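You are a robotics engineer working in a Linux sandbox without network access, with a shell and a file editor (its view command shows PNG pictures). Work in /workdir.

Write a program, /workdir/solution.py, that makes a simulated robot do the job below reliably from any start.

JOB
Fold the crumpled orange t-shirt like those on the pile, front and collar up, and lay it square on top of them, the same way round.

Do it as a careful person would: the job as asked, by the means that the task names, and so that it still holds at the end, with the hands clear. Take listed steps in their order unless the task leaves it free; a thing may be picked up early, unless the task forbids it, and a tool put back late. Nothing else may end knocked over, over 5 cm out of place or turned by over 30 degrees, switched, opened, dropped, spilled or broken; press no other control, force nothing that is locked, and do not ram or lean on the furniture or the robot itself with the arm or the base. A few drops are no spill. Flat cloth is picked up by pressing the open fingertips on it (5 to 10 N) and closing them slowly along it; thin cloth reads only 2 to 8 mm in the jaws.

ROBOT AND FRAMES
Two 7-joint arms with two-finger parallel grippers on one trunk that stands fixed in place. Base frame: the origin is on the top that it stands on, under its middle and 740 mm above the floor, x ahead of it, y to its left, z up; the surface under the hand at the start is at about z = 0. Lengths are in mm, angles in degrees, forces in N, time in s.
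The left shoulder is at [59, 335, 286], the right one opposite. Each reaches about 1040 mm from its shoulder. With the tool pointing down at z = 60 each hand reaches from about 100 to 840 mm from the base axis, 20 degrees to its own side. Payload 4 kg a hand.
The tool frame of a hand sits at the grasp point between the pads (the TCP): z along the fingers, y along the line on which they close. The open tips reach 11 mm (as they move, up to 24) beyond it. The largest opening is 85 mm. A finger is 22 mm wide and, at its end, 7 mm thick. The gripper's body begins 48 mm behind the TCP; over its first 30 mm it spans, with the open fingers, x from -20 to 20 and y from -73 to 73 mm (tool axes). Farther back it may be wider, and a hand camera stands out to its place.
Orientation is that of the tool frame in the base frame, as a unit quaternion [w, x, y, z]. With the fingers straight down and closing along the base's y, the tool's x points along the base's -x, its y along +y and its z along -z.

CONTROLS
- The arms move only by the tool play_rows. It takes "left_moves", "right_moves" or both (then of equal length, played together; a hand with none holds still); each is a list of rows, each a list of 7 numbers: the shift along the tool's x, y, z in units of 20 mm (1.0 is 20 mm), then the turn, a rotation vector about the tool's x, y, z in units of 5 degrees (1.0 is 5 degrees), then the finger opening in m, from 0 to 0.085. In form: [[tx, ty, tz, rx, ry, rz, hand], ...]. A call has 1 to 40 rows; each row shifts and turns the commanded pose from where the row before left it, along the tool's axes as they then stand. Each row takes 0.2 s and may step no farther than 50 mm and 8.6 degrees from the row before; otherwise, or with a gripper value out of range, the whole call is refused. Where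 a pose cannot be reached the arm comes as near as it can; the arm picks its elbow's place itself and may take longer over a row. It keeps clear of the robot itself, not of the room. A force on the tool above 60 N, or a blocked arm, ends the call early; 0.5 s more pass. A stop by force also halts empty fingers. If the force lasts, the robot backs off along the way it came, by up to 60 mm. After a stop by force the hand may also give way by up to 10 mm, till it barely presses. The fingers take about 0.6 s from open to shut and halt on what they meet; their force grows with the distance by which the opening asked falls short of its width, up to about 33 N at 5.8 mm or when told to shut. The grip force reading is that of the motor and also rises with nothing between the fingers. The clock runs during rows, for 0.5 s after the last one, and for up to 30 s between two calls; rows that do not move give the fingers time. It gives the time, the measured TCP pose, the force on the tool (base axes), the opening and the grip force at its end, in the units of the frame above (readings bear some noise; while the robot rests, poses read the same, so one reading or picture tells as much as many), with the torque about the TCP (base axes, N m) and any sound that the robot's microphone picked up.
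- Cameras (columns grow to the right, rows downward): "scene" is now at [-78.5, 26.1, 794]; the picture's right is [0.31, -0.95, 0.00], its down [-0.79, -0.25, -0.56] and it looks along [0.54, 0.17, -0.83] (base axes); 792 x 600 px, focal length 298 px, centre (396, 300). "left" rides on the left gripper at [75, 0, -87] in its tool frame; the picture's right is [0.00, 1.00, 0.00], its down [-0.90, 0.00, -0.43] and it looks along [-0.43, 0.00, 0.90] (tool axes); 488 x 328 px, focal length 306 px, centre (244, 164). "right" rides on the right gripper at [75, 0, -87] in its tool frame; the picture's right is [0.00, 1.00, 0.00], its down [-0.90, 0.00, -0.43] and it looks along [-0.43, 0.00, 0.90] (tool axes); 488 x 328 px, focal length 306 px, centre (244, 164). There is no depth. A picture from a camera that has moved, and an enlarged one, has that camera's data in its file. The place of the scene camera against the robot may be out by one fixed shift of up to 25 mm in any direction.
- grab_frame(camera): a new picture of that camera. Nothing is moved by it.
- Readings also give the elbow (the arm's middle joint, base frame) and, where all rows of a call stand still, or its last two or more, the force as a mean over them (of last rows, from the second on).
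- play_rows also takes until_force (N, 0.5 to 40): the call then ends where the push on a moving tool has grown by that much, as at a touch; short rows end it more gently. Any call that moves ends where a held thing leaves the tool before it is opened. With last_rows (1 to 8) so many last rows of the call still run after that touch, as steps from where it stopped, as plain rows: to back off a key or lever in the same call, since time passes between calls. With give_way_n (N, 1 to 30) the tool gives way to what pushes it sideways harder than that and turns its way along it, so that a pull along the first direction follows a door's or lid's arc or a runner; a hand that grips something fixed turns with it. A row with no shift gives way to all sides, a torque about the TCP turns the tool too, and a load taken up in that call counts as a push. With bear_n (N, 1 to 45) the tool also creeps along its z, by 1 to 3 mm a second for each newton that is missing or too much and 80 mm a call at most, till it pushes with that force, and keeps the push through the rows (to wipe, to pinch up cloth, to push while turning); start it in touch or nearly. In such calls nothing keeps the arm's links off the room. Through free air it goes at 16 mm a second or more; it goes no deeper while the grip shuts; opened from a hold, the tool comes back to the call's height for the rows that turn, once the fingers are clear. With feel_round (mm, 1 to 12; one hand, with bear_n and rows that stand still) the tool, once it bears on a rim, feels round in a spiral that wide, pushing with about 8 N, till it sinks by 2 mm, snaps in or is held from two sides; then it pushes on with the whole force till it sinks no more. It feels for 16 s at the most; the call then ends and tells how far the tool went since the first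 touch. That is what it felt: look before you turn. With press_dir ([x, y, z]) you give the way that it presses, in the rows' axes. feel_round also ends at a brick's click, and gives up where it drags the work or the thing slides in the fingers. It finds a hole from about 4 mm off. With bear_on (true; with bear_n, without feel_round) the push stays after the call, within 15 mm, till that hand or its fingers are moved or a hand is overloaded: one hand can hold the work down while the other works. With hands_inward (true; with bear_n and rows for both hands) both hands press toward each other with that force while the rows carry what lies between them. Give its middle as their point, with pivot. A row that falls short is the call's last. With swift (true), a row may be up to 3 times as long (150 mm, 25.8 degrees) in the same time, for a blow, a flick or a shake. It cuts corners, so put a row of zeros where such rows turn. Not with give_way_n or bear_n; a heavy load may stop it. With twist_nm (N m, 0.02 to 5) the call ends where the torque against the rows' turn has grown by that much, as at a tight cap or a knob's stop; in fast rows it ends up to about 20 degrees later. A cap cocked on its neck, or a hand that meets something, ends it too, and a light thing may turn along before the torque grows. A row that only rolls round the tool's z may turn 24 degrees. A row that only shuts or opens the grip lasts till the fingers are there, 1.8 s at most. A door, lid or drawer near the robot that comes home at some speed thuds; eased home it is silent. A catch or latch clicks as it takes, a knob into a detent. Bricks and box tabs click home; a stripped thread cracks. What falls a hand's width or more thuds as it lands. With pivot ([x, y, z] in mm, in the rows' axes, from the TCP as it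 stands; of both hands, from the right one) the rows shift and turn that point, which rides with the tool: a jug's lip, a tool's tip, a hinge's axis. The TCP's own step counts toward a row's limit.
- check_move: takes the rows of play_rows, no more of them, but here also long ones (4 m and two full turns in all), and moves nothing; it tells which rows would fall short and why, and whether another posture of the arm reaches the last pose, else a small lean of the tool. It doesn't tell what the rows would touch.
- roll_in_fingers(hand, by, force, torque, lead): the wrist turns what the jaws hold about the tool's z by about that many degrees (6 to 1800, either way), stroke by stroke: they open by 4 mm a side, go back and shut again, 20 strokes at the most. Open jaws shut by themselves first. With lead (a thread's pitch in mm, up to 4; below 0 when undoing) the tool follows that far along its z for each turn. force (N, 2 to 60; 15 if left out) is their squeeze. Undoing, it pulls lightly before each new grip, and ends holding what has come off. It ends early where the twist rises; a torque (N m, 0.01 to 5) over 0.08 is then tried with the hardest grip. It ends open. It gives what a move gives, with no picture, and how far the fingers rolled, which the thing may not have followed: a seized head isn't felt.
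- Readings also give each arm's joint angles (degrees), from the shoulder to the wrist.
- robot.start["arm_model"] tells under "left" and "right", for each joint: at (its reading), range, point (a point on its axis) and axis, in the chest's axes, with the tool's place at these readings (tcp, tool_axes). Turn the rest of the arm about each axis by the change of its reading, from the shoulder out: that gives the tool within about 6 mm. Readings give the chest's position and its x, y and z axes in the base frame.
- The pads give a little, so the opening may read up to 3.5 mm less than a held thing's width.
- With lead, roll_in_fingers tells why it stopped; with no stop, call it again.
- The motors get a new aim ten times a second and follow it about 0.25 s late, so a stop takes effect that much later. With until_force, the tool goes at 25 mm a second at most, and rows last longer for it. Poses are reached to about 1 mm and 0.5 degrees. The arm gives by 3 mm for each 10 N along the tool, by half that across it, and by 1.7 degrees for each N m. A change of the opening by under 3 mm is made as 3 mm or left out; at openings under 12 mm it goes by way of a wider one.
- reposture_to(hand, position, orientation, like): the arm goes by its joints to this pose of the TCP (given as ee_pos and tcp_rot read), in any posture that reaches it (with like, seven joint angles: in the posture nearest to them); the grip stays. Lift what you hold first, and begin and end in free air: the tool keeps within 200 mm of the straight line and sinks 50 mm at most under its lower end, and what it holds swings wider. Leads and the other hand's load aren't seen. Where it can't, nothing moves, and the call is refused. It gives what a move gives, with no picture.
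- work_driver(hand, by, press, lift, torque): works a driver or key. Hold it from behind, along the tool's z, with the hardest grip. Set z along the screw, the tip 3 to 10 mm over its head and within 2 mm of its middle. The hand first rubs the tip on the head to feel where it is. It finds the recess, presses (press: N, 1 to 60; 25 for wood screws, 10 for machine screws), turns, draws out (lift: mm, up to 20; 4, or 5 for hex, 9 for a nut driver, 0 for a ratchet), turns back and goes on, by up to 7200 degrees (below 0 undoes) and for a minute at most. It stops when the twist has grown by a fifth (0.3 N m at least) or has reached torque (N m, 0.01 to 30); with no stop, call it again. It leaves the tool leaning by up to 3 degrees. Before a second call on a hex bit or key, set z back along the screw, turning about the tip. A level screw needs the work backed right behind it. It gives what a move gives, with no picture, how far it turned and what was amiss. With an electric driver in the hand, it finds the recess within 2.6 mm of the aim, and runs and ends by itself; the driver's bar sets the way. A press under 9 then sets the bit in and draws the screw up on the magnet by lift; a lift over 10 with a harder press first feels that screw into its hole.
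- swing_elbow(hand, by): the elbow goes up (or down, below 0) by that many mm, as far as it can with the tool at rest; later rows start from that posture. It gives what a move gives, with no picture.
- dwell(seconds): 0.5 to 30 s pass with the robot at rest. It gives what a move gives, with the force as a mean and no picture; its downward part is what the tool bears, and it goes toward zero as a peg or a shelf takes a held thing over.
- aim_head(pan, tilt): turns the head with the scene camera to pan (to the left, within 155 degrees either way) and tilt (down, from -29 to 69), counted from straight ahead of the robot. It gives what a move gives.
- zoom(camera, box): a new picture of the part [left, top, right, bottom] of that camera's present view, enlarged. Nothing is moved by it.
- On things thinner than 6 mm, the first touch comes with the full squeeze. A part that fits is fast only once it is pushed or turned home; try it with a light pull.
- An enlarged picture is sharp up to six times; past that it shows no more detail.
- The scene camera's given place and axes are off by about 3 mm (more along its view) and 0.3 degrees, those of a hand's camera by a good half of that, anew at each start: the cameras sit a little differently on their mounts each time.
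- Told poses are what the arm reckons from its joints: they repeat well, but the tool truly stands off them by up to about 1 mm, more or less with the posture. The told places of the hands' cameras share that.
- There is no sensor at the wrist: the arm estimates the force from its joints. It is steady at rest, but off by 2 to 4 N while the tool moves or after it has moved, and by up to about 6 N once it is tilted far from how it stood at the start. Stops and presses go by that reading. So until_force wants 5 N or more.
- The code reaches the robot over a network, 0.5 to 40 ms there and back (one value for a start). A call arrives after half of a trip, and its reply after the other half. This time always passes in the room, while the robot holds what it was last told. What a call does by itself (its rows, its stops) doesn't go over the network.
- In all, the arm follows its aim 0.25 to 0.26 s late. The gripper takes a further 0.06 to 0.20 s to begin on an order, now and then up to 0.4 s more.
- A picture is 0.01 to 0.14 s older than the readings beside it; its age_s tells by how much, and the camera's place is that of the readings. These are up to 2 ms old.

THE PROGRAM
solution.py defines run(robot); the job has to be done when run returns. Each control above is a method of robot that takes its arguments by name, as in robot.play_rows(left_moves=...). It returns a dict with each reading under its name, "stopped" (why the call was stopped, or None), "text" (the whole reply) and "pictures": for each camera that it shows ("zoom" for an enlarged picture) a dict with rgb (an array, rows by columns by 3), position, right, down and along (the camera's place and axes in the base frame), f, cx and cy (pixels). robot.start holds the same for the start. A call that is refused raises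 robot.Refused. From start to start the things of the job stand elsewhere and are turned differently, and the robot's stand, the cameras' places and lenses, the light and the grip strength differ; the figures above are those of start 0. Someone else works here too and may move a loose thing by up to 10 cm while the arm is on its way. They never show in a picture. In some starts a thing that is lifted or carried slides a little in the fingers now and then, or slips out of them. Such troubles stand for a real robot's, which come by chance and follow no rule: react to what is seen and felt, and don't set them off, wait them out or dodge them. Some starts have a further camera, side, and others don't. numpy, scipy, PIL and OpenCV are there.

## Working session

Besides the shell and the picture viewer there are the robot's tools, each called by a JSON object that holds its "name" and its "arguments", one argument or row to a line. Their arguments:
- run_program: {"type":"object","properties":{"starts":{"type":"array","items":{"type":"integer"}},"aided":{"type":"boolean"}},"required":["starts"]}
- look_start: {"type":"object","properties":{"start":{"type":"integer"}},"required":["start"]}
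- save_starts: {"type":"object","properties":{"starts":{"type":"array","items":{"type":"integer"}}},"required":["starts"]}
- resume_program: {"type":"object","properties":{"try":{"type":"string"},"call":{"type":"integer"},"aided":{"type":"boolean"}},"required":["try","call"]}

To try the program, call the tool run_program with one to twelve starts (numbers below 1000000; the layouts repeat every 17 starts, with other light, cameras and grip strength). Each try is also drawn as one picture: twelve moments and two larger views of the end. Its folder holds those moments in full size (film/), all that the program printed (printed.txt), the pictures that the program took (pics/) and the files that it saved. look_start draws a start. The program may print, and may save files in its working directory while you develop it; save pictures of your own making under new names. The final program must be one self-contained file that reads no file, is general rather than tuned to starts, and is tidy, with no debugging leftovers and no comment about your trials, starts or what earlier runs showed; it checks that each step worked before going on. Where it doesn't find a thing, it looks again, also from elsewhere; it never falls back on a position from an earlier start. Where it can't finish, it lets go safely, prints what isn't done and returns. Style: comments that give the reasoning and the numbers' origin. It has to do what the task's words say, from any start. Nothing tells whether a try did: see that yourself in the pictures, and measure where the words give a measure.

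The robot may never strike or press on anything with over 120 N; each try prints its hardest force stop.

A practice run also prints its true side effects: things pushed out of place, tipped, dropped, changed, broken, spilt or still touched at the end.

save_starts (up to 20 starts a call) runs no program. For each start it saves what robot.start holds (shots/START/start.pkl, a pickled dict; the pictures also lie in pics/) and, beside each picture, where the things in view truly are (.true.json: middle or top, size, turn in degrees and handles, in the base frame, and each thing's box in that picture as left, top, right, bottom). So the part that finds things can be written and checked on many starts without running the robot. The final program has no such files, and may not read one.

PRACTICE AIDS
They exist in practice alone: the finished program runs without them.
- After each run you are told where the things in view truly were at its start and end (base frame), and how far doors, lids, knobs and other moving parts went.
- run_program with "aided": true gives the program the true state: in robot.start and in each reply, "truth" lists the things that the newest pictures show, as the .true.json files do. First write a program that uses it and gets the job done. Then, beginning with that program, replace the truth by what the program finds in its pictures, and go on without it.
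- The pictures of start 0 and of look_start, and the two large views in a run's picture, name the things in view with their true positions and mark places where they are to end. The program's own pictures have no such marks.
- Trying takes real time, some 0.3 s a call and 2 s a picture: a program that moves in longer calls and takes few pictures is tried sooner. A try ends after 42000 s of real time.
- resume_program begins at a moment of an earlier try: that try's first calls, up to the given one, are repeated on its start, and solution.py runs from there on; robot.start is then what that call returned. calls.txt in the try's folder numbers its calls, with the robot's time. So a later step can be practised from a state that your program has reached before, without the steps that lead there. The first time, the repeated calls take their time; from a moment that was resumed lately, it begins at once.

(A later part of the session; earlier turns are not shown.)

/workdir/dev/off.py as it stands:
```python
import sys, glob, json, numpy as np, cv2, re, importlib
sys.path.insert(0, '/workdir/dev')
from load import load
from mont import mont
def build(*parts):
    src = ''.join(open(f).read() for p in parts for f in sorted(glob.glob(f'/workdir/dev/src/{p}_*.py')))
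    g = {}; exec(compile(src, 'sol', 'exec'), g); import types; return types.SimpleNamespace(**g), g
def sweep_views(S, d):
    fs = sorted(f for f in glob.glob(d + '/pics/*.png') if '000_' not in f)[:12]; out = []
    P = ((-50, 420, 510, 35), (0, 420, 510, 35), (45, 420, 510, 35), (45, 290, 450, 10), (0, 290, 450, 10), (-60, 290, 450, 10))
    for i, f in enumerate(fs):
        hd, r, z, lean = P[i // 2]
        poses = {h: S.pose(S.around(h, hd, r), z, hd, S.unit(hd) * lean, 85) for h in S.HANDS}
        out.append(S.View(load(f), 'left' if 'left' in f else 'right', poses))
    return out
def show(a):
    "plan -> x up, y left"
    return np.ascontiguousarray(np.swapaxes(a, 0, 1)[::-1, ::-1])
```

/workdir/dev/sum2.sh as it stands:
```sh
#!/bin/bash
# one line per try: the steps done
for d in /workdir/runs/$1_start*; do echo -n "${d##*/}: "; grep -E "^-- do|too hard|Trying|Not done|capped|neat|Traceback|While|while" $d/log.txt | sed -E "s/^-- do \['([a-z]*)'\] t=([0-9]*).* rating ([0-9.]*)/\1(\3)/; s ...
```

{"name": "run_program", "arguments": {
  "starts": [4,12,18,20,22,24,25,27,31,32,70,77],
  "aided": true
}}

```text
start 4: the program ran to its end; ended at 425 s after 194 calls; force stops 0; side effects: none; picture: runs/026_start4/film.png
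truly, at the start (base frame, mm): small t-shirt middle [411.0, 237.0, 24.0], its own corners (two of the hem, then the upper outer ends) [[374.0, 181.0, 1.0], [482.0, 203.0, 1.0], [384.0, 296.0, 1.0], [452.0, 201.0, 11.0]], the middle of its top edge [372.0, 248.0, 2.0], 22% lying open; folded small t-shirt middle [655.0, 484.0, 31.0], turned 46.0 degrees; folded small t-shirt middle [661.0, 489.0, 10.0], turned 44.0 degrees
truly, at the end (base frame, mm): small t-shirt middle [663.0, 474.0, 57.0], its own corners (two of the hem, then the upper outer ends) [[578.0, 499.0, 55.0], [642.0, 554.0, 49.0], [655.0, 492.0, 46.0], [601.0, 449.0, 50.0]], the middle of its top edge [570.0, 548.0, 43.0], 29% lying open

start 12: the program ran to its end; ended at 624 s after 280 calls; force stops 0; side effects: none; picture: runs/026_start12/film.png
truly, at the start (base frame, mm): small t-shirt middle [377.0, 169.0, 24.0], its own corners (two of the hem, then the upper outer ends) [[329.0, 124.0, 1.0], [438.0, 119.0, 1.0], [365.0, 233.0, 1.0], [409.0, 125.0, 11.0]], the middle of its top edge [342.0, 189.0, 2.0], 22% lying open; folded small t-shirt middle [655.0, 484.0, 31.0], turned 46.0 degrees; folded small t-shirt middle [661.0, 489.0, 10.0], turned 44.0 degrees
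truly, at the end (base frame, mm): small t-shirt middle [320.0, 268.0, 6.0], its own corners (two of the hem, then the upper outer ends) [[497.0, 451.0, 9.0], [218.0, 496.0, 11.0], [81.0, 212.0, 18.0], [489.0, 166.0, 1.0]], the middle of its top edge [289.0, 85.0, 2.0], 91% lying open; shallow wash basket middle [-211.0, 83.0, 28.0], turned 53.0 degrees

start 18: the program ran to its end; ended at 604 s after 253 calls; force stops 0; side effects: none; picture: runs/026_start18/film.png
truly, at the start (base frame, mm): small t-shirt middle [384.0, 225.0, 24.0], its own corners (two of the hem, then the upper outer ends) [[365.0, 161.0, 1.0], [462.0, 212.0, 1.0], [341.0, 274.0, 1.0], [434.0, 203.0, 11.0]], the middle of its top edge [343.0, 224.0, 2.0], 22% lying open; folded small t-shirt middle [655.0, 484.0, 31.0], turned 46.0 degrees; folded small t-shirt middle [661.0, 489.0, 10.0], turned 44.0 degrees
truly, at the end (base frame, mm): small t-shirt middle [291.0, 262.0, 11.0], its own corners (two of the hem, then the upper outer ends) [[194.0, 487.0, 10.0], [350.0, 294.0, 1.0], [102.0, 116.0, 10.0], [485.0, 321.0, 8.0]], the middle of its top edge [347.0, 104.0, 2.0], 54% lying open; shallow wash basket middle [-211.0, 83.0, 28.0], turned 53.0 degrees

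start 20: the program ran to its end; ended at 613 s after 266 calls; force stops 0; side effects: none; picture: runs/026_start20/film.png
truly, at the start (base frame, mm): small t-shirt middle [387.0, 250.0, 24.0], its own corners (two of the hem, then the upper outer ends) [[331.0, 215.0, 1.0], [438.0, 190.0, 1.0], [387.0, 316.0, 1.0], [410.0, 201.0, 11.0]], the middle of its top edge [356.0, 277.0, 2.0], 22% lying open; folded small t-shirt middle [655.0, 484.0, 31.0], turned 46.0 degrees; folded small t-shirt middle [661.0, 489.0, 10.0], turned 44.0 degrees
truly, at the end (base frame, mm): small t-shirt middle [364.0, 231.0, 4.0], its own corners (two of the hem, then the upper outer ends) [[401.0, -45.0, 12.0], [127.0, 97.0, 2.0], [264.0, 396.0, 1.0], [587.0, 225.0, 1.0]], the middle of its top edge [450.0, 412.0, 2.0], 96% lying open; shallow wash basket middle [-211.0, 83.0, 28.0], turned 53.0 degrees

start 22: the program ran to its end; ended at 402 s after 177 calls; force stops 0; side effects: none; picture: runs/026_start22/film.png
truly, at the start (base frame, mm): small t-shirt middle [361.0, 213.0, 24.0], its own corners (two of the hem, then the upper outer ends) [[331.0, 154.0, 1.0], [435.0, 187.0, 1.0], [327.0, 269.0, 1.0], [406.0, 183.0, 11.0]], the middle of its top edge [321.0, 220.0, 2.0], 22% lying open; folded small t-shirt middle [655.0, 484.0, 31.0], turned 46.0 degrees; folded small t-shirt middle [661.0, 489.0, 10.0], turned 44.0 degrees
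truly, at the end (base frame, mm): small t-shirt middle [668.0, 478.0, 55.0], its own corners (two of the hem, then the upper outer ends) [[579.0, 510.0, 46.0], [650.0, 566.0, 48.0], [630.0, 512.0, 47.0], [652.0, 541.0, 57.0]], the middle of its top edge [571.0, 543.0, 43.0], 29% lying open

start 24: the program ran to its end; ended at 625 s after 265 calls; force stops 0; side effects: none; picture: runs/026_start24/film.png
truly, at the start (base frame, mm): small t-shirt middle [413.0, 222.0, 24.0], its own corners (two of the hem, then the upper outer ends) [[355.0, 191.0, 1.0], [460.0, 159.0, 1.0], [417.0, 287.0, 1.0], [433.0, 172.0, 11.0]], the middle of its top edge [384.0, 251.0, 2.0], 22% lying open; folded small t-shirt middle [655.0, 484.0, 31.0], turned 46.0 degrees; folded small t-shirt middle [661.0, 489.0, 10.0], turned 44.0 degrees
truly, at the end (base frame, mm): small t-shirt middle [366.0, 248.0, 4.0], its own corners (two of the hem, then the upper outer ends) [[407.0, -22.0, 5.0], [124.0, 110.0, 7.0], [261.0, 411.0, 1.0], [557.0, 254.0, 1.0]], the middle of its top edge [457.0, 421.0, 2.0], 93% lying open; shallow wash basket middle [-211.0, 83.0, 28.0], turned 53.0 degrees

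start 25: the program ran to its end; ended at 489 s after 223 calls; force stops 0; side effects: none; picture: runs/026_start25/film.png
truly, at the start (base frame, mm): small t-shirt middle [330.0, 263.0, 24.0], its own corners (two of the hem, then the upper outer ends) [[298.0, 205.0, 1.0], [404.0, 235.0, 1.0], [298.0, 320.0, 1.0], [374.0, 231.0, 11.0]], the middle of its top edge [290.0, 271.0, 2.0], 22% lying open; folded small t-shirt middle [655.0, 484.0, 31.0], turned 46.0 degrees; folded small t-shirt middle [661.0, 489.0, 10.0], turned 44.0 degrees
truly, at the end (base frame, mm): small t-shirt middle [664.0, 473.0, 56.0], its own corners (two of the hem, then the upper outer ends) [[568.0, 506.0, 50.0], [669.0, 551.0, 60.0], [667.0, 514.0, 47.0], [652.0, 502.0, 46.0]], the middle of its top edge [563.0, 545.0, 43.0], 29% lying open

start 27: the program ran to its end; ended at 625 s after 258 calls; force stops 0; side effects: none; picture: runs/026_start27/film.png
truly, at the start (base frame, mm): small t-shirt middle [422.0, 281.0, 24.0], its own corners (two of the hem, then the upper outer ends) [[386.0, 225.0, 1.0], [493.0, 249.0, 1.0], [393.0, 340.0, 1.0], [464.0, 247.0, 11.0]], the middle of its top edge [382.0, 292.0, 2.0], 22% lying open; folded small t-shirt middle [655.0, 484.0, 31.0], turned 46.0 degrees; folded small t-shirt middle [661.0, 489.0, 10.0], turned 44.0 degrees
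truly, at the end (base frame, mm): small t-shirt middle [350.0, 240.0, 4.0], its own corners (two of the hem, then the upper outer ends) [[392.0, -33.0, 2.0], [119.0, 103.0, 14.0], [292.0, 416.0, 18.0], [590.0, 238.0, 3.0]], the middle of its top edge [423.0, 419.0, 2.0], 91% lying open; shallow wash basket middle [-211.0, 83.0, 28.0], turned 53.0 degrees

start 31: the program ran to its end; ended at 629 s after 298 calls; force stops 0; side effects: none; picture: runs/026_start31/film.png
truly, at the start (base frame, mm): small t-shirt middle [336.0, 188.0, 24.0], its own corners (two of the hem, then the upper outer ends) [[310.0, 127.0, 1.0], [412.0, 168.0, 1.0], [298.0, 241.0, 1.0], [383.0, 161.0, 11.0]], the middle of its top edge [295.0, 192.0, 2.0], 22% lying open; folded small t-shirt middle [619.0, 448.0, 31.0], turned 46.0 degrees; folded small t-shirt middle [626.0, 454.0, 10.0], turned 44.0 degrees
truly, at the end (base frame, mm): small t-shirt middle [337.0, 282.0, 12.0], its own corners (two of the hem, then the upper outer ends) [[391.0, 83.0, 11.0], [352.0, 291.0, 3.0], [268.0, 539.0, 13.0], [469.0, 123.0, 7.0]], the middle of its top edge [282.0, 288.0, 30.0], 44% lying open; folded small t-shirt middle [619.0, 448.0, 31.0], turned 46.0 degrees; folded small t-shirt middle [626.0, 454.0, 10.0], turned 44.0 degrees

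start 32: the program ran to its end; ended at 391 s after 178 calls; force stops 0; side effects: none; picture: runs/026_start32/film.png
truly, at the start (base frame, mm): small t-shirt middle [416.0, 246.0, 24.0], its own corners (two of the hem, then the upper outer ends) [[379.0, 191.0, 1.0], [487.0, 211.0, 1.0], [390.0, 306.0, 1.0], [457.0, 210.0, 11.0]], the middle of its top edge [377.0, 258.0, 2.0], 22% lying open; folded small t-shirt middle [655.0, 484.0, 31.0], turned 46.0 degrees; folded small t-shirt middle [661.0, 489.0, 10.0], turned 44.0 degrees
truly, at the end (base frame, mm): small t-shirt middle [664.0, 480.0, 54.0], its own corners (two of the hem, then the upper outer ends) [[579.0, 525.0, 48.0], [654.0, 578.0, 54.0], [723.0, 573.0, 50.0], [636.0, 517.0, 46.0]], the middle of its top edge [566.0, 552.0, 43.0], 31% lying open

start 70: the program ran to its end; ended at 616 s after 252 calls; force stops 0; side effects: none; picture: runs/026_start70/film.png
truly, at the start (base frame, mm): small t-shirt middle [160.0, -136.0, 24.0], its own corners (two of the hem, then the upper outer ends) [[168.0, -70.0, 1.0], [81.0, -137.0, 1.0], [210.0, -177.0, 1.0], [107.0, -122.0, 11.0]], the middle of its top edge [200.0, -129.0, 2.0], 22% lying open
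truly, at the end (base frame, mm): small t-shirt middle [363.0, -112.0, 5.0], its own corners (two of the hem, then the upper outer ends) [[242.0, 136.0, 2.0], [555.0, 86.0, 12.0], [535.0, -212.0, 1.0], [180.0, -172.0, 1.0]], the middle of its top edge [329.0, -308.0, 2.0], 95% lying open; shallow wash basket middle [458.0, 341.0, 28.0], turned -82.0 degrees

start 77: the program ran to its end; ended at 495 s after 228 calls; force stops 0; side effects: none; picture: runs/026_start77/film.png
truly, at the start (base frame, mm): small t-shirt middle [139.0, -98.0, 24.0], its own corners (two of the hem, then the upper outer ends) [[134.0, -32.0, 1.0], [62.0, -115.0, 1.0], [197.0, -128.0, 1.0], [85.0, -96.0, 11.0]], the middle of its top edge [177.0, -83.0, 2.0], 22% lying open; folded small t-shirt middle [79.0, -505.0, 31.0], turned -89.0 degrees; folded small t-shirt middle [78.0, -513.0, 10.0], turned -91.0 degrees
truly, at the end (base frame, mm): small t-shirt middle [77.0, -520.0, 56.0], its own corners (two of the hem, then the upper outer ends) [[154.0, -485.0, 47.0], [161.0, -530.0, 57.0], [120.0, -547.0, 52.0], [95.0, -496.0, 48.0]], the middle of its top edge [184.0, -498.0, 49.0], 27% lying open; folded small t-shirt middle [79.0, -522.0, 31.0], turned -78.0 degrees; folded small t-shirt middle [93.0, -512.0, 10.0], turned -83.0 degrees
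```

```bash
cd /workdir/dev; ./sum2.sh 026; grep -H FOLD ../runs/026_start*/log.txt | sed 's/.*start//; s/\/log.txt//' | tr '\n' ' '; ls ../runs/026_start4/pics | wc -l; cat zooms.py z2.py meas.py
```

```text
026_start12: heap(0.4) tip(0.6) [a hand holds no cloth] tip(0.5) spread(0.5) spread(1.1) spread(0.4) hem(142.1) X hem(292.7) X hem(142.1) X hem(292.7) X spread(0.5) hem(109.9) X hem(2.3) side(0.1) side(2.4) tow(2.7) half(5.5) stack(4.9) neat False heap(0.4) tip(0.5) spread(0.5) spread(1.1) hem(258.0) X hem(141.1) X hem(258.0) X hem(141.1) X spread(0.4) capped 
026_start18: heap(0.4) tip(1.1) spread(0.4) spread(1.2) hem(2.3) spread(3.2) hem(102.7) X hem(2.3) spread(3.6) hem(109.8) X hem(2.3) side(0.1) side(2.8) tow(2.4) half(6.6) [a move ended early: a hand fell short] while letting go: a move ended early: a hand fell short heap(0.4) tip(0.4) spread(0.5) capped 
026_start20: heap(0.4) tip(0.5) spread(0.4) hem(106.9) X hem(1.9) side(0.0) side(2.2) tow(2.2) half(4.2) stack(5.2) neat False heap(0.4) tip(0.5) spread(0.5) spread(0.6) hem(477.9) X hem(396.5) X hem(477.9) X hem(396.5) X spread(0.4) hem(121.1) X hem(1.9) hem(2.0) hem(2.1) capped 
026_start22: heap(0.4) tip(0.5) spread(0.5) hem(114.8) X hem(2.1) hem(2.2) side(0.0) side(2.3) tow(1.6) half(7.9) stack(5.4) neat True 
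026_start24: heap(0.4) tip(0.4) spread(0.4) spread(1.2) hem(102.8) X hem(2.3) hem(2.3) side(0.1) side(2.2) tow(2.4) half(6.5) [a move ended early: a hand fell short] while letting go: a move ended early: a hand fell short heap(0.4) tip(0.5) spread(0.4) spread(1.1) hem(113.5) X hem(53.1) X hem(113.5) X hem(53.1) X spread(0.5) hem(6.3) capped 
026_start25: heap(0.4) tip(0.4) spread(0.4) spread(0.5) spread(1.1) hem(112.5) X hem(2.1) hem(2.2) hem(2.2) side(0.0) side(1.0) tow(2.4) half(9.3) stack(5.2) neat True 
026_start27: heap(0.4) tip(1.1) spread(0.4) spread(1.2) hem(115.5) X hem(2.3) hem(2.3) side(0.1) side(3.3) tow(3.8) half(7.6) [a move ended early: a hand fell short] while letting go: a move ended early: a hand fell short heap(0.4) tip(0.4) spread(0.4) spread(1.6) hem(104.4) X hem(2.3) hem(2.3) capped 
026_start31: heap(0.5) tip(0.5) spread(0.5) spread(0.9) hem(114.3) X hem(1.7) hem(2.2) side(1.6) side(1.9) tow(3.6) half(11.3) heap(0.5) tip(0.5) spread(0.6) spread(1.0) spread(4.1) [a move ended early: a hand fell short] spread(4.0) [a move ended early: a hand fell short] spread(3.8) [a move ended early: a hand fell short] heap(0.5) tip(0.5) capped 
026_start32: heap(0.4) tip(0.4) spread(0.4) spread(1.1) hem(107.0) X hem(2.3) side(0.1) side(3.6) tow(3.4) half(7.8) stack(5.1) neat True 
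026_start4: heap(0.4) tip(0.5) spread(0.4) spread(0.8) spread(2.5) hem(107.5) X hem(2.1) side(0.0) side(2.2) tow(1.4) half(4.9) stack(5.1) neat True 
026_start70: heap(0.8) tip(0.1) spread(2.6) spread(3.0) hem(1.4) hem(2.6) hem(1.6) side(3.1) side(0.1) half(0.6) heap(0.1) tip(0.1) spread(2.5) spread(17.1) [no free way for the hands] spread(24.1) X heap(0.1) tip(0.1) spread(2.5) spread(3.0) hem(1.4) capped 
026_start77: heap(0.8) tip(1.7) spread(5.6) spread(8.1) [a move ended early: a hand fell short] hem(3.1) hem(3.7) hem(3.5) side(3.7) side(0.1) half(1.2) stack(2.5) neat True 
12:FOLD 42 18:FOLD 42 20:FOLD 56 22:FOLD 42 24:FOLD 42 25:FOLD 56 27:FOLD 56 31:FOLD 42 32:FOLD 56 4:FOLD 56 70:FOLD 56 77:FOLD 42 120
"""zooms.py run 'k k ...' n [cols]: the last n enlarged pictures of tries"""
from off import *
ims = []; n = int(sys.argv[3])
for k in sys.argv[2].split():
    for f in sorted(glob.glob(f'/workdir/runs/{sys.argv[1]}_start{k}/pics/*zoom*.png'))[-n:]:
        im = cv2.imread(f).astype(float); im = np.clip(im * 215 / np.percentile(im, 98), 0, 255).astype('u1'); s = 480 / max(im.shape[:2]); im = cv2.resize(im, None, fx=s, fy=s, interpolation=cv2.INTER_AREA)
        out = np.zeros((480, 480, 3), 'u1'); out[:im.shape[0], :im.shape[1]] = im[:480, :480]; cv2.putText(out, k + ' ' + f.split('/')[-1], (4, 470), 0, .5, (0, 255, 255), 1); ims.append(out)
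mont(ims, 'm.png', int(sys.argv[4]) if len(sys.argv) > 4 else 4, 480, 480)
"""z2.py run 'k:first:count ...' [cols]: enlarged pictures by their index in the try"""
from off import *
ims = []
for w in sys.argv[2].split():
    k, a, n = w.split(':'); fs = sorted(glob.glob(f'/workdir/runs/{sys.argv[1]}_start{k}/pics/*zoom*.png'))
    for f in fs[int(a):][:int(n)]:
        im = cv2.imread(f).astype(float); im = np.clip(im * 215 / np.percentile(im, 98), 0, 255).astype('u1')
        cv2.putText(im, k + ' ' + f.split('/')[-1], (4, 320), 0, .5, (0, 255, 255), 1); ims.append(im)
mont(ims, 'm.png', int(sys.argv[3]) if len(sys.argv) > 3 else 4, 488, 328)
"""meas.py run: packets' outlines in their own frame"""
from off import *
S, g = build('[a-i]'); np.set_printoptions(precision=0, suppress=True, linewidth=250); ims = []
for d in sorted(glob.glob(f'/workdir/runs/{sys.argv[1]}*_start*')):
    L = open(d + '/log.txt').read().split('== step after call ')[1:]
    sh = sorted(int(re.findall(r'shirt_(\d+)', f)[0]) for f in glob.glob(d + '/shirt_*.txt'))
    for i, blk in enumerate(L):
        c0 = int(blk.split()[0]); s = [k for k in sh if c0 < k]; done = re.findall(r"'(\w+)'", blk.split('\n')[0]); m = re.search(r'squared \[array\(\[(.*?)\]', blk)
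        if not s or not m or done[-1] not in sys.argv[2].split(): continue
        T = object.__new__(S.Shirt); T.trace(np.loadtxt(f'{d}/shirt_{s[0]}.txt').reshape(-1, 2))
        fr, size = T.squared(float(m[1].split(',')[2]))[:2]; loc = S.to_local(fr, T.outline); off = (abs(loc) - size / 2).max(1)
        print(d[14:], i, done[-1], size, 'full', np.ptp(loc, axis=0), 'out', np.r_[loc.max(0), -loc.min(0)] - np.tile(size / 2, 2), 'in', round(-off.min()), 'p10', round(-np.percentile(off, 10)), 'stray', round(T.squared(fr[2])[2]), 'fill', round(S.area(np.clip(loc, -size / 2, size / 2)) / size.prod(), 3))
        im = np.zeros((500 if size[1] > 300 else 280, 260, 3), 'u1'); px = lambda p: np.rint(p * (1, -1) + (130, len(im) / 2)).astype('i4')
        cv2.polylines(im, [px(S.box(size[0] / 2, -size[1] / 2, size[1] / 2))], True, (90, 90, 90)); cv2.polylines(im, [px(loc)], True, (0, 160, 255)); cv2.putText(im, f'{d[19:]} {i} {done[-1]}', (60, 140), 0, .45, (0, 255, 255), 1); ims.append(im)
mont(ims, 'm.png', 7, 260, len(ims[0]))
```

```bash
cd /workdir/dev; python3 meas.py 026 "half stack"; python3 z2.py 026 "4:0:4 22:0:4 25:0:4 32:0:4" 4
```

```text
026_start12 12 half [201. 219.] full [204. 229.] out [1. 2. 2. 8.] in 11 p10 5 stray 10 fill 0.97
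026_start12 13 stack [213. 220.] full [227. 231.] out [9. 9. 5. 3.] in 17 p10 9 stray 9 fill 0.946
026_start20 8 half [196. 217.] full [199. 226.] out [2. 2. 0. 8.] in 14 p10 6 stray 11 fill 0.965
026_start20 9 stack [196. 212.] full [210. 223.] out [5. 3. 9. 7.] in 14 p10 9 stray 10 fill 0.94
026_start22 9 half [179. 220.] full [182. 228.] out [1. 1. 1. 7.] in 9 p10 5 stray 9 fill 0.972
026_start22 10 stack [189. 217.] full [206. 227.] out [ 6.  8. 11.  2.] in 11 p10 7 stray 12 fill 0.958
026_start25 12 half [193. 219.] full [196. 234.] out [ 2.  3.  2. 13.] in 24 p10 9 stray 14 fill 0.937
026_start25 13 stack [193. 220.] full [205. 239.] out [12.  6.  1. 13.] in 14 p10 7 stray 14 fill 0.949
026_start31 10 half [199. 212.] full [206. 233.] out [ 4.  2.  3. 19.] in 23 p10 7 stray 21 fill 0.948
026_start32 9 half [200. 218.] full [205. 232.] out [ 2.  3.  3. 12.] in 27 p10 12 stray 14 fill 0.917
026_start32 10 stack [204. 216.] full [214. 228.] out [8. 6. 3. 6.] in 18 p10 8 stray 9 fill 0.938
026_start4 10 half [189. 218.] full [191. 227.] out [1. 3. 1. 5.] in 13 p10 6 stray 8 fill 0.963
026_start4 11 stack [194. 215.] full [204. 225.] out [5. 7. 5. 3.] in 18 p10 7 stray 9 fill 0.948
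026_start70 10 half [195. 218.] full [206. 225.] out [3. 4. 8. 3.] in 18 p10 7 stray 9 fill 0.953
026_start77 11 half [180. 210.] full [183. 221.] out [ 1.  1.  2. 10.] in 11 p10 4 stray 11 fill 0.969
026_start77 12 stack [178. 205.] full [189. 213.] out [5. 7. 6. 1.] in 6 p10 3 stray 8 fill 0.976
```

View /workdir/dev/m.png

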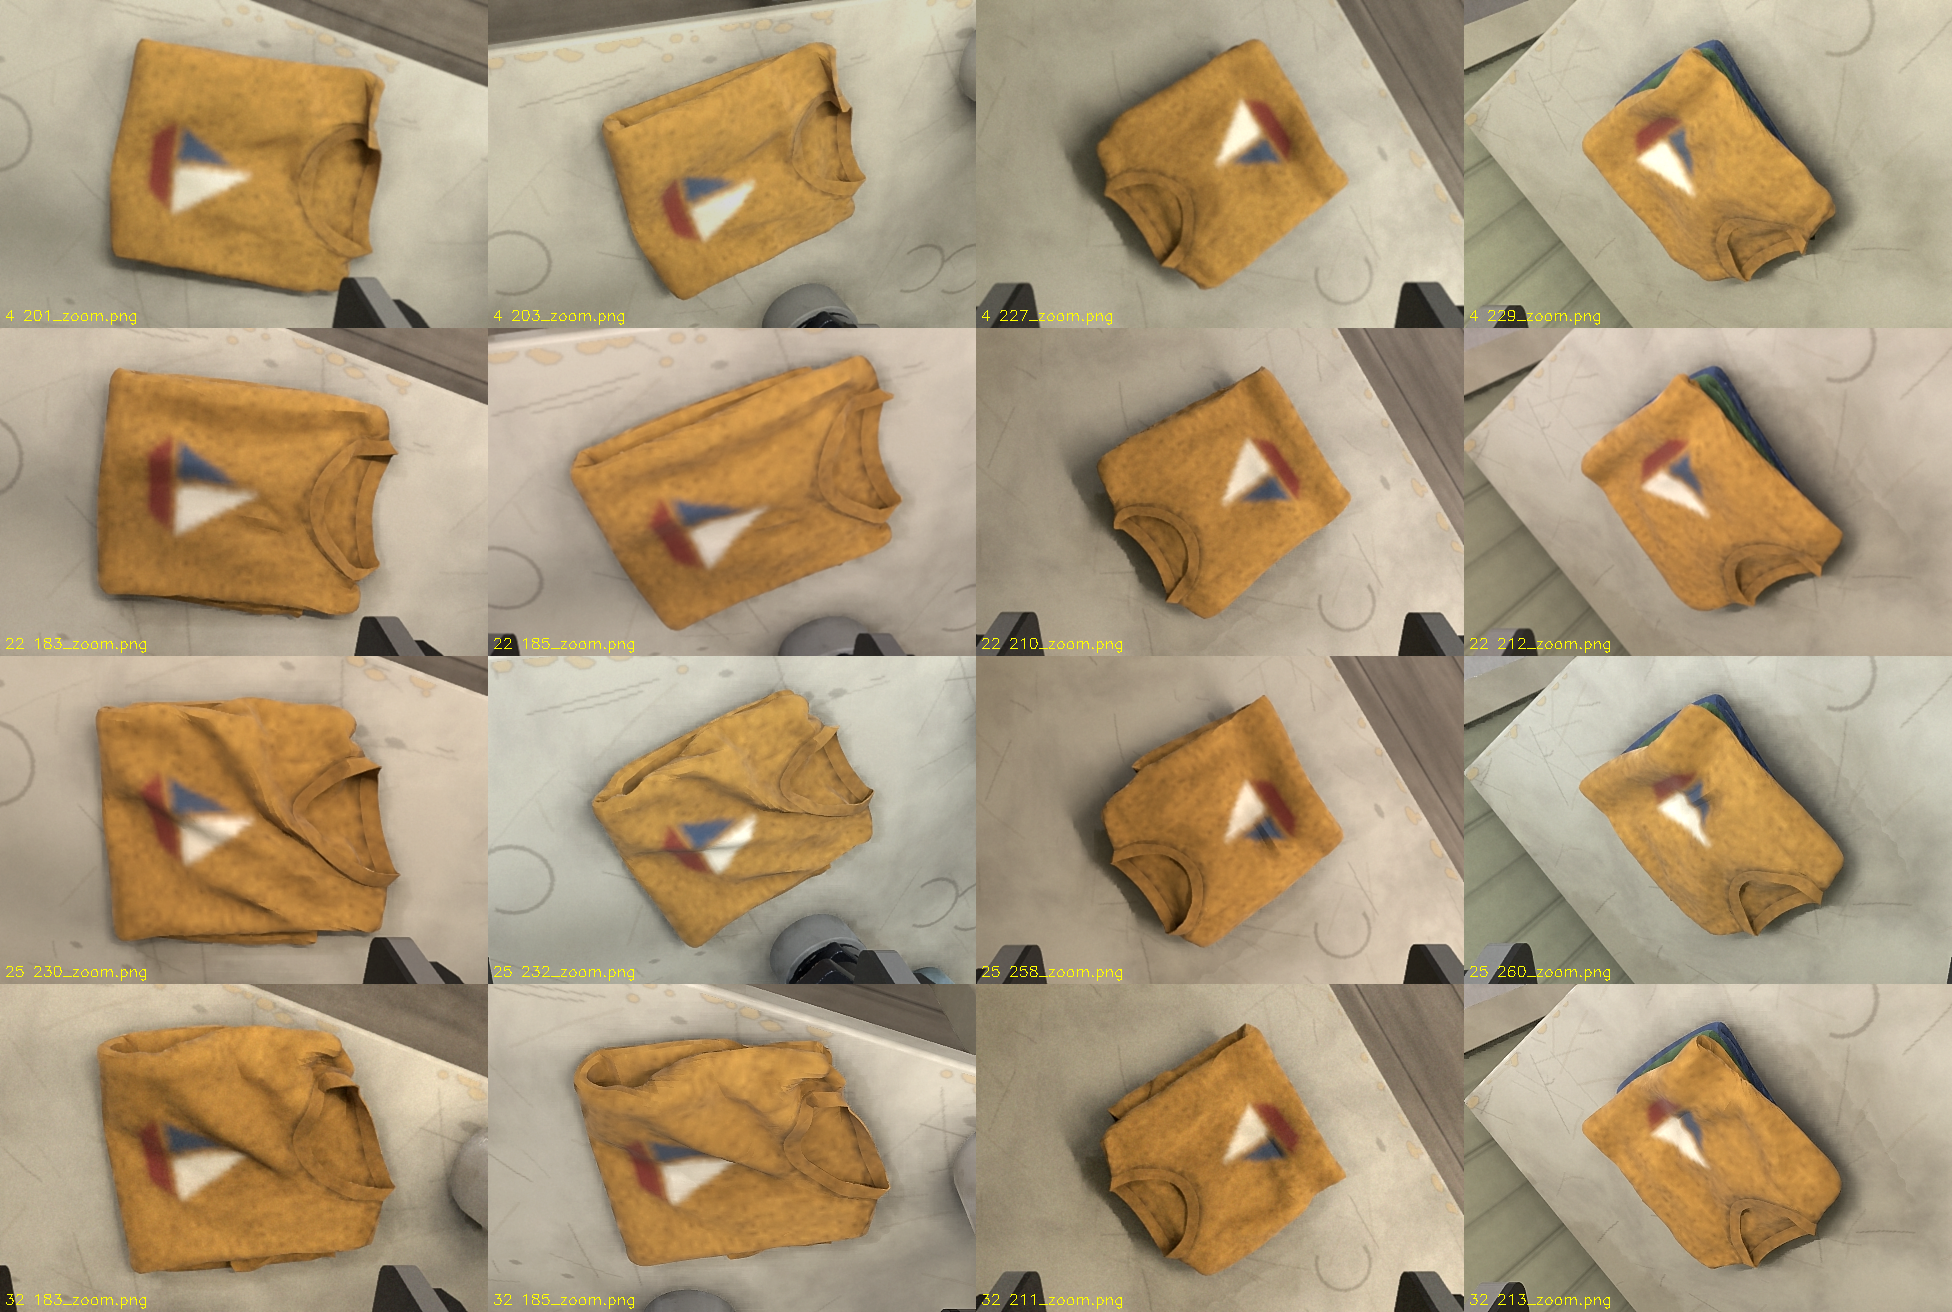

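```bash
cd /workdir/dev; python3 z2.py 026 "12:0:4 20:0:4 77:0:4 31:0:2 70:0:2" 4; for k in 4 22 25 32 12 20 77; do echo "## $k"; awk "/do \['half'\]/,/neat/" ../runs/026_start$k/log.txt | grep -E "pic|squared|find_pile|neat|faces|pinch1|print area|thing |stretch|release" | sed -E 's/^#[0-9]+ pic [a-z]* cpu[0-9.]* own.*neck/neck/; s/q\[[^]]*\]//g' | uniq | cut -c1-220 | tail -n 14; done
```

```text
## 4
   squared [array([198., -91., 327.]), array([189., 218.]), np.float64(8.0)] print
   faces_up True print
neck [136.0, -187.0, 5.0] open 0.29 top 46.0 corners [[177, 40, 12], [70, -126, 7], [218, -220, 25], [336, -57, 15]]
   find_pile {'frame': array([657., 485.,  48.]), 'size': array([190., 228.]), 'top': np.float64(40.90076798694422), 'body': array([186., 216.])}
neck [136.0, -187.0, 5.0] open 0.29 top 46.0 corners [[177, 40, 12], [70, -126, 7], [218, -220, 25], [336, -57, 15]]
#180 [2984s t=399.6 cpu0.0] pinch1  [171,4,31] F[2,0,8] o8.8 g20  | [297,-73,31] F[0,2,12] o8.8 g19 
#183 [3184s t=408.9 cpu0.0] stretch2  [609,632,304] F[-6,-7,0] o7.9 g20  | [506,504,289] F[8,5,0] o8.5 g18 
#185 [3354s t=415.0 cpu0.0] release7  [780,482,155] F[2,0,0] o50.0 g0  | [667,365,147] F[-1,-2,0] o49.7 g0 
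neck [570.0, 548.0, 43.0] open 0.29 top 83.0 corners [[643, 612, 48], [523, 468, 49], [671, 346, 64], [790, 475, 59]]
   print area 2652 at [39.  7.] views 1
neck [570.0, 548.0, 43.0] open 0.29 top 83.0 corners [[643, 612, 48], [523, 468, 49], [671, 346, 64], [790, 475, 59]]
   squared [array([654., 479.,  49.]), array([194., 215.]), np.float64(9.0)] print
   faces_up True print
   neat True
## 22
   squared [array([201., -81., 330.]), array([179., 220.]), np.float64(10.0)] print
   faces_up True print
neck [151.0, -182.0, 2.0] open 0.29 top 36.0 corners [[177, 56, 10], [78, -136, 14], [222, -214, 8], [334, -38, 27]]
   find_pile {'frame': array([657., 484.,  48.]), 'size': array([189., 229.]), 'top': np.float64(40.000095999807996), 'body': array([185., 217.])}
neck [151.0, -182.0, 2.0] open 0.29 top 36.0 corners [[177, 56, 10], [78, -136, 14], [222, -214, 8], [334, -38, 27]]
#163 [2566s t=376.1 cpu0.0] pinch1  [183,22,30] F[1,0,8] o7.7 g26  | [302,-43,32] F[-1,3,11] o8.4 g17 
#166 [2722s t=385.2 cpu0.0] stretch2  [606,629,321] F[-7,-4,1] o7.2 g24  | [506,508,306] F[9,8,1] o7.2 g14 
#168 [2829s t=391.4 cpu0.0] release7  [780,471,156] F[-1,-1,-1] o36.0 g0  | [677,357,145] F[2,4,0] o36.5 g0 
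neck [571.0, 543.0, 43.0] open 0.29 top 75.0 corners [[655, 622, 52], [519, 464, 38], [688, 349, 58], [798, 477, 58]]
   print area 2844 at [34. -7.] views 1
neck [571.0, 543.0, 43.0] open 0.29 top 75.0 corners [[655, 622, 52], [519, 464, 38], [688, 349, 58], [798, 477, 58]]
   squared [array([657., 484.,  48.]), array([189., 217.]), np.float64(12.0)] print
   faces_up True print
   neat True
## 25
   squared [array([190., -68., 336.]), array([193., 219.]), np.float64(15.0)] print
   faces_up True print
neck [149.0, -171.0, 2.0] open 0.29 top 46.0 corners [[141, 62, 8], [70, -140, 9], [240, -175, 2], [319, -7, 30]]
   find_pile {'frame': array([657., 481.,  47.]), 'size': array([191., 230.]), 'top': np.float64(40.60004799975999), 'body': array([187., 218.])}
neck [149.0, -171.0, 2.0] open 0.29 top 46.0 corners [[141, 62, 8], [70, -140, 9], [240, -175, 2], [319, -7, 30]]
#209 [3216s t=464.4 cpu0.0] pinch1  [146,20,30] F[0,3,8] o8.5 g20  | [286,-30,32] F[0,2,8] o7.9 g30 
#212 [3511s t=473.9 cpu0.0] stretch2 stopped in row 2 (left hand): the force on the tool changed by as much as was asked; the commanded pose now lies on the  [611,628,304] F[-6,-2,-2] o7.6 g18  | [508,502,292] F[4,5,-2] 
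#214 [3660s t=479.5 cpu0.0] release7  [779,470,157] F[1,2,-2] o50.4 g0  | [671,362,148] F[-1,-2,-1] o50.4 g0 
neck [563.0, 545.0, 43.0] open 0.29 top 89.0 corners [[640, 610, 44], [518, 469, 41], [672, 348, 55], [801, 468, 58]]
   print area 2448 at [-13. -35.] views 1
neck [563.0, 545.0, 43.0] open 0.29 top 89.0 corners [[640, 610, 44], [518, 469, 41], [672, 348, 55], [801, 468, 58]]
   squared [array([652., 478.,  50.]), array([193., 220.]), np.float64(14.0)] print
   faces_up True print
   neat True
## 32
   squared [array([ 170., -135.,  337.]), array([199., 218.]), np.float64(14.0)] print
   faces_up True print
neck [141.0, -239.0, 14.0] open 0.3 top 53.0 corners [[120, -3, 16], [53, -203, 16], [229, -234, 21], [300, -69, 23]]
   find_pile {'frame': array([655., 482.,  47.]), 'size': array([189., 227.]), 'top': np.float64(40.500479993280095), 'body': array([185., 215.])}
neck [141.0, -239.0, 14.0] open 0.3 top 53.0 corners [[120, -3, 16], [53, -203, 16], [229, -234, 21], [300, -69, 23]]
#164 [2625s t=365.5 cpu0.0] pinch1  [121,-50,32] F[0,0,11] o8.4 g32  | [268,-98,31] F[0,1,11] o8.0 g22 
#167 [2806s t=375.1 cpu0.0] stretch2  [615,633,308] F[-5,-3,1] o7.6 g32  | [503,500,291] F[5,6,-1] o7.6 g22 
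#169 [2913s t=380.5 cpu0.0] release7  [778,481,153] F[1,0,-1] o49.6 g0  | [661,356,148] F[-1,1,0] o49.6 g0 
neck [566.0, 552.0, 43.0] open 0.31 top 86.0 corners [[675, 618, 41], [524, 466, 44], [668, 347, 59], [800, 492, 61]]
   print area 2356 at [43. -7.] views 1
neck [566.0, 552.0, 43.0] open 0.31 top 86.0 corners [[675, 618, 41], [524, 466, 44], [668, 347, 59], [800, 492, 61]]
   squared [array([654., 485.,  50.]), array([204., 216.]), np.float64(9.0)] print
   faces_up True print
   neat True
## 12
   squared [array([ 186., -133.,  336.]), array([201., 219.]), np.float64(11.0)] print
   faces_up True print
neck [134.0, -236.0, 2.0] open 0.31 top 36.0 corners [[146, 0, 19], [59, -188, 13], [237, -262, 13], [320, -86, 24]]
   find_pile {'frame': array([656., 483.,  47.]), 'size': array([190., 230.]), 'top': np.float64(37.40019199750403), 'body': array([186., 218.])}
neck [134.0, -236.0, 2.0] open 0.31 top 36.0 corners [[146, 0, 19], [59, -188, 13], [237, -262, 13], [320, -86, 24]]
#207 [3544s t=449.3 cpu0.0] pinch1  [146,-28,30] F[0,0,9] o8.4 g18  | [288,-93,32] F[0,2,11] o8.4 g18 
#210 [3761s t=458.8 cpu0.0] stretch1  [616,631,318] F[-8,-6,0] o8.0 g16  | [500,500,302] F[8,9,-1] o7.6 g16 
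#212 [3872s t=464.2 cpu0.0] release7  [788,478,153] F[-2,0,1] o35.5 g0  | [665,349,147] F[1,3,-1] o36.5 g0 
neck [574.0, 554.0, 43.0] open 0.32 top 79.0 corners [[678, 626, 40], [517, 460, 50], [671, 338, 54], [798, 488, 52]]
   print area 2560 at [39. -2.] views 1
neck [574.0, 554.0, 43.0] open 0.32 top 79.0 corners [[678, 626, 40], [517, 460, 50], [671, 338, 54], [798, 488, 52]]
   squared [array([656., 483.,  47.]), array([213., 220.]), np.float64(11.0)] print
   faces_up True print
   neat False
## 20
   squared [array([192., -65., 333.]), array([197., 217.]), np.float64(11.0)] print
   faces_up True print
neck [131.0, -161.0, 2.0] open 0.3 top 36.0 corners [[158, 75, 21], [65, -113, 12], [236, -188, 11], [327, -22, 14]]
   find_pile {'frame': array([657., 485.,  48.]), 'size': array([190., 229.]), 'top': np.float64(39.50062399126412), 'body': array([186., 217.])}
neck [131.0, -161.0, 2.0] open 0.3 top 36.0 corners [[158, 75, 21], [65, -113, 12], [236, -188, 11], [327, -22, 14]]
#148 [2412s t=325.8 cpu0.0] pinch1  [153,30,30] F[2,1,10] o9.0 g20  | [288,-40,30] F[0,3,8] o9.0 g16 
#151 [2619s t=335.6 cpu0.0] stretch2 stopped in row 2 (left hand): the force on the tool changed by as much as was asked; the commanded pose now lies on the  [612,635,306] F[-5,-5,1] o8.2 g18  | [505,503,291] F[5,4,-3] o
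#153 [2719s t=341.1 cpu0.0] release7  [776,477,155] F[0,-1,1] o49.5 g0  | [666,364,146] F[0,0,-3] o49.9 g0 
neck [574.0, 554.0, 43.0] open 0.29 top 87.0 corners [[647, 618, 53], [524, 469, 50], [666, 350, 57], [792, 477, 68]]
   print area 2196 at [40.  4.] views 1
neck [574.0, 554.0, 43.0] open 0.29 top 87.0 corners [[647, 618, 53], [524, 469, 50], [666, 350, 57], [792, 477, 68]]
   squared [array([654., 485.,  51.]), array([196., 212.]), np.float64(11.0)] print
   faces_up False print
   neat False
## 77
neck [383.0, 181.0, 4.0] open 0.27 top 39.0 corners [[459, 144, 13], [293, 192, 22], [250, -8, 16], [419, -39, 19]]
   thing {'name': 'folded small t-shirt', 'centre': [278.0, -469.0, 31.0], 'size': [189.0, 229.0, 21.0], 'yaw': -73.0, 'tilt': 0, 'foot_top_z': [21.0, 42.0]}
   thing {'name': 'folded small t-shirt', 'centre': [267.0, -474.0, 10.0], 'size': [189.0, 229.0, 21.0], 'yaw': -74.0, 'tilt': 0, 'foot_top_z': [-2.0, 22.0]}
   find_pile {'frame': array([ 277., -466.,  -72.]), 'size': array([186., 225.]), 'top': np.float64(42.17871620735697), 'body': array([182., 213.])}
neck [383.0, 181.0, 4.0] open 0.27 top 39.0 corners [[459, 144, 13], [293, 192, 22], [250, -8, 16], [419, -39, 19]]
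#197 [3052s t=455.8 cpu0.0] pinch1  [277,15,31] F[2,-1,10] o7.6 g19  | [404,-12,32] F[-2,-1,11] o8.0 g17 
#200 [3252s t=464.4 cpu0.0] stretch3 stopped in row 3 (left hand): the force on the tool changed by as much as was asked; the commanded pose now lies on the  [366,-358,315] F[3,-4,0] o6.8 g18  | [416,-494,315] F[-1,1,0] 
#202 [3430s t=470.7 cpu0.0] release7  [169,-431,156] F[2,-1,0] o35.6 g0  | [199,-560,157] F[0,0,-1] o35.6 g0 
neck [380.0, -435.0, 49.0] open 0.27 top 84.0 corners [[404, -521, 52], [341, -345, 63], [154, -417, 52], [213, -581, 53]]
   print area 2704 at [-41.  -9.] views 1
neck [380.0, -435.0, 49.0] open 0.27 top 84.0 corners [[404, -521, 52], [341, -345, 63], [154, -417, 52], [213, -581, 53]]
   squared [array([ 279., -463.,  -72.]), array([178., 205.]), np.float64(8.0)] print
   faces_up True print
   neat True
```

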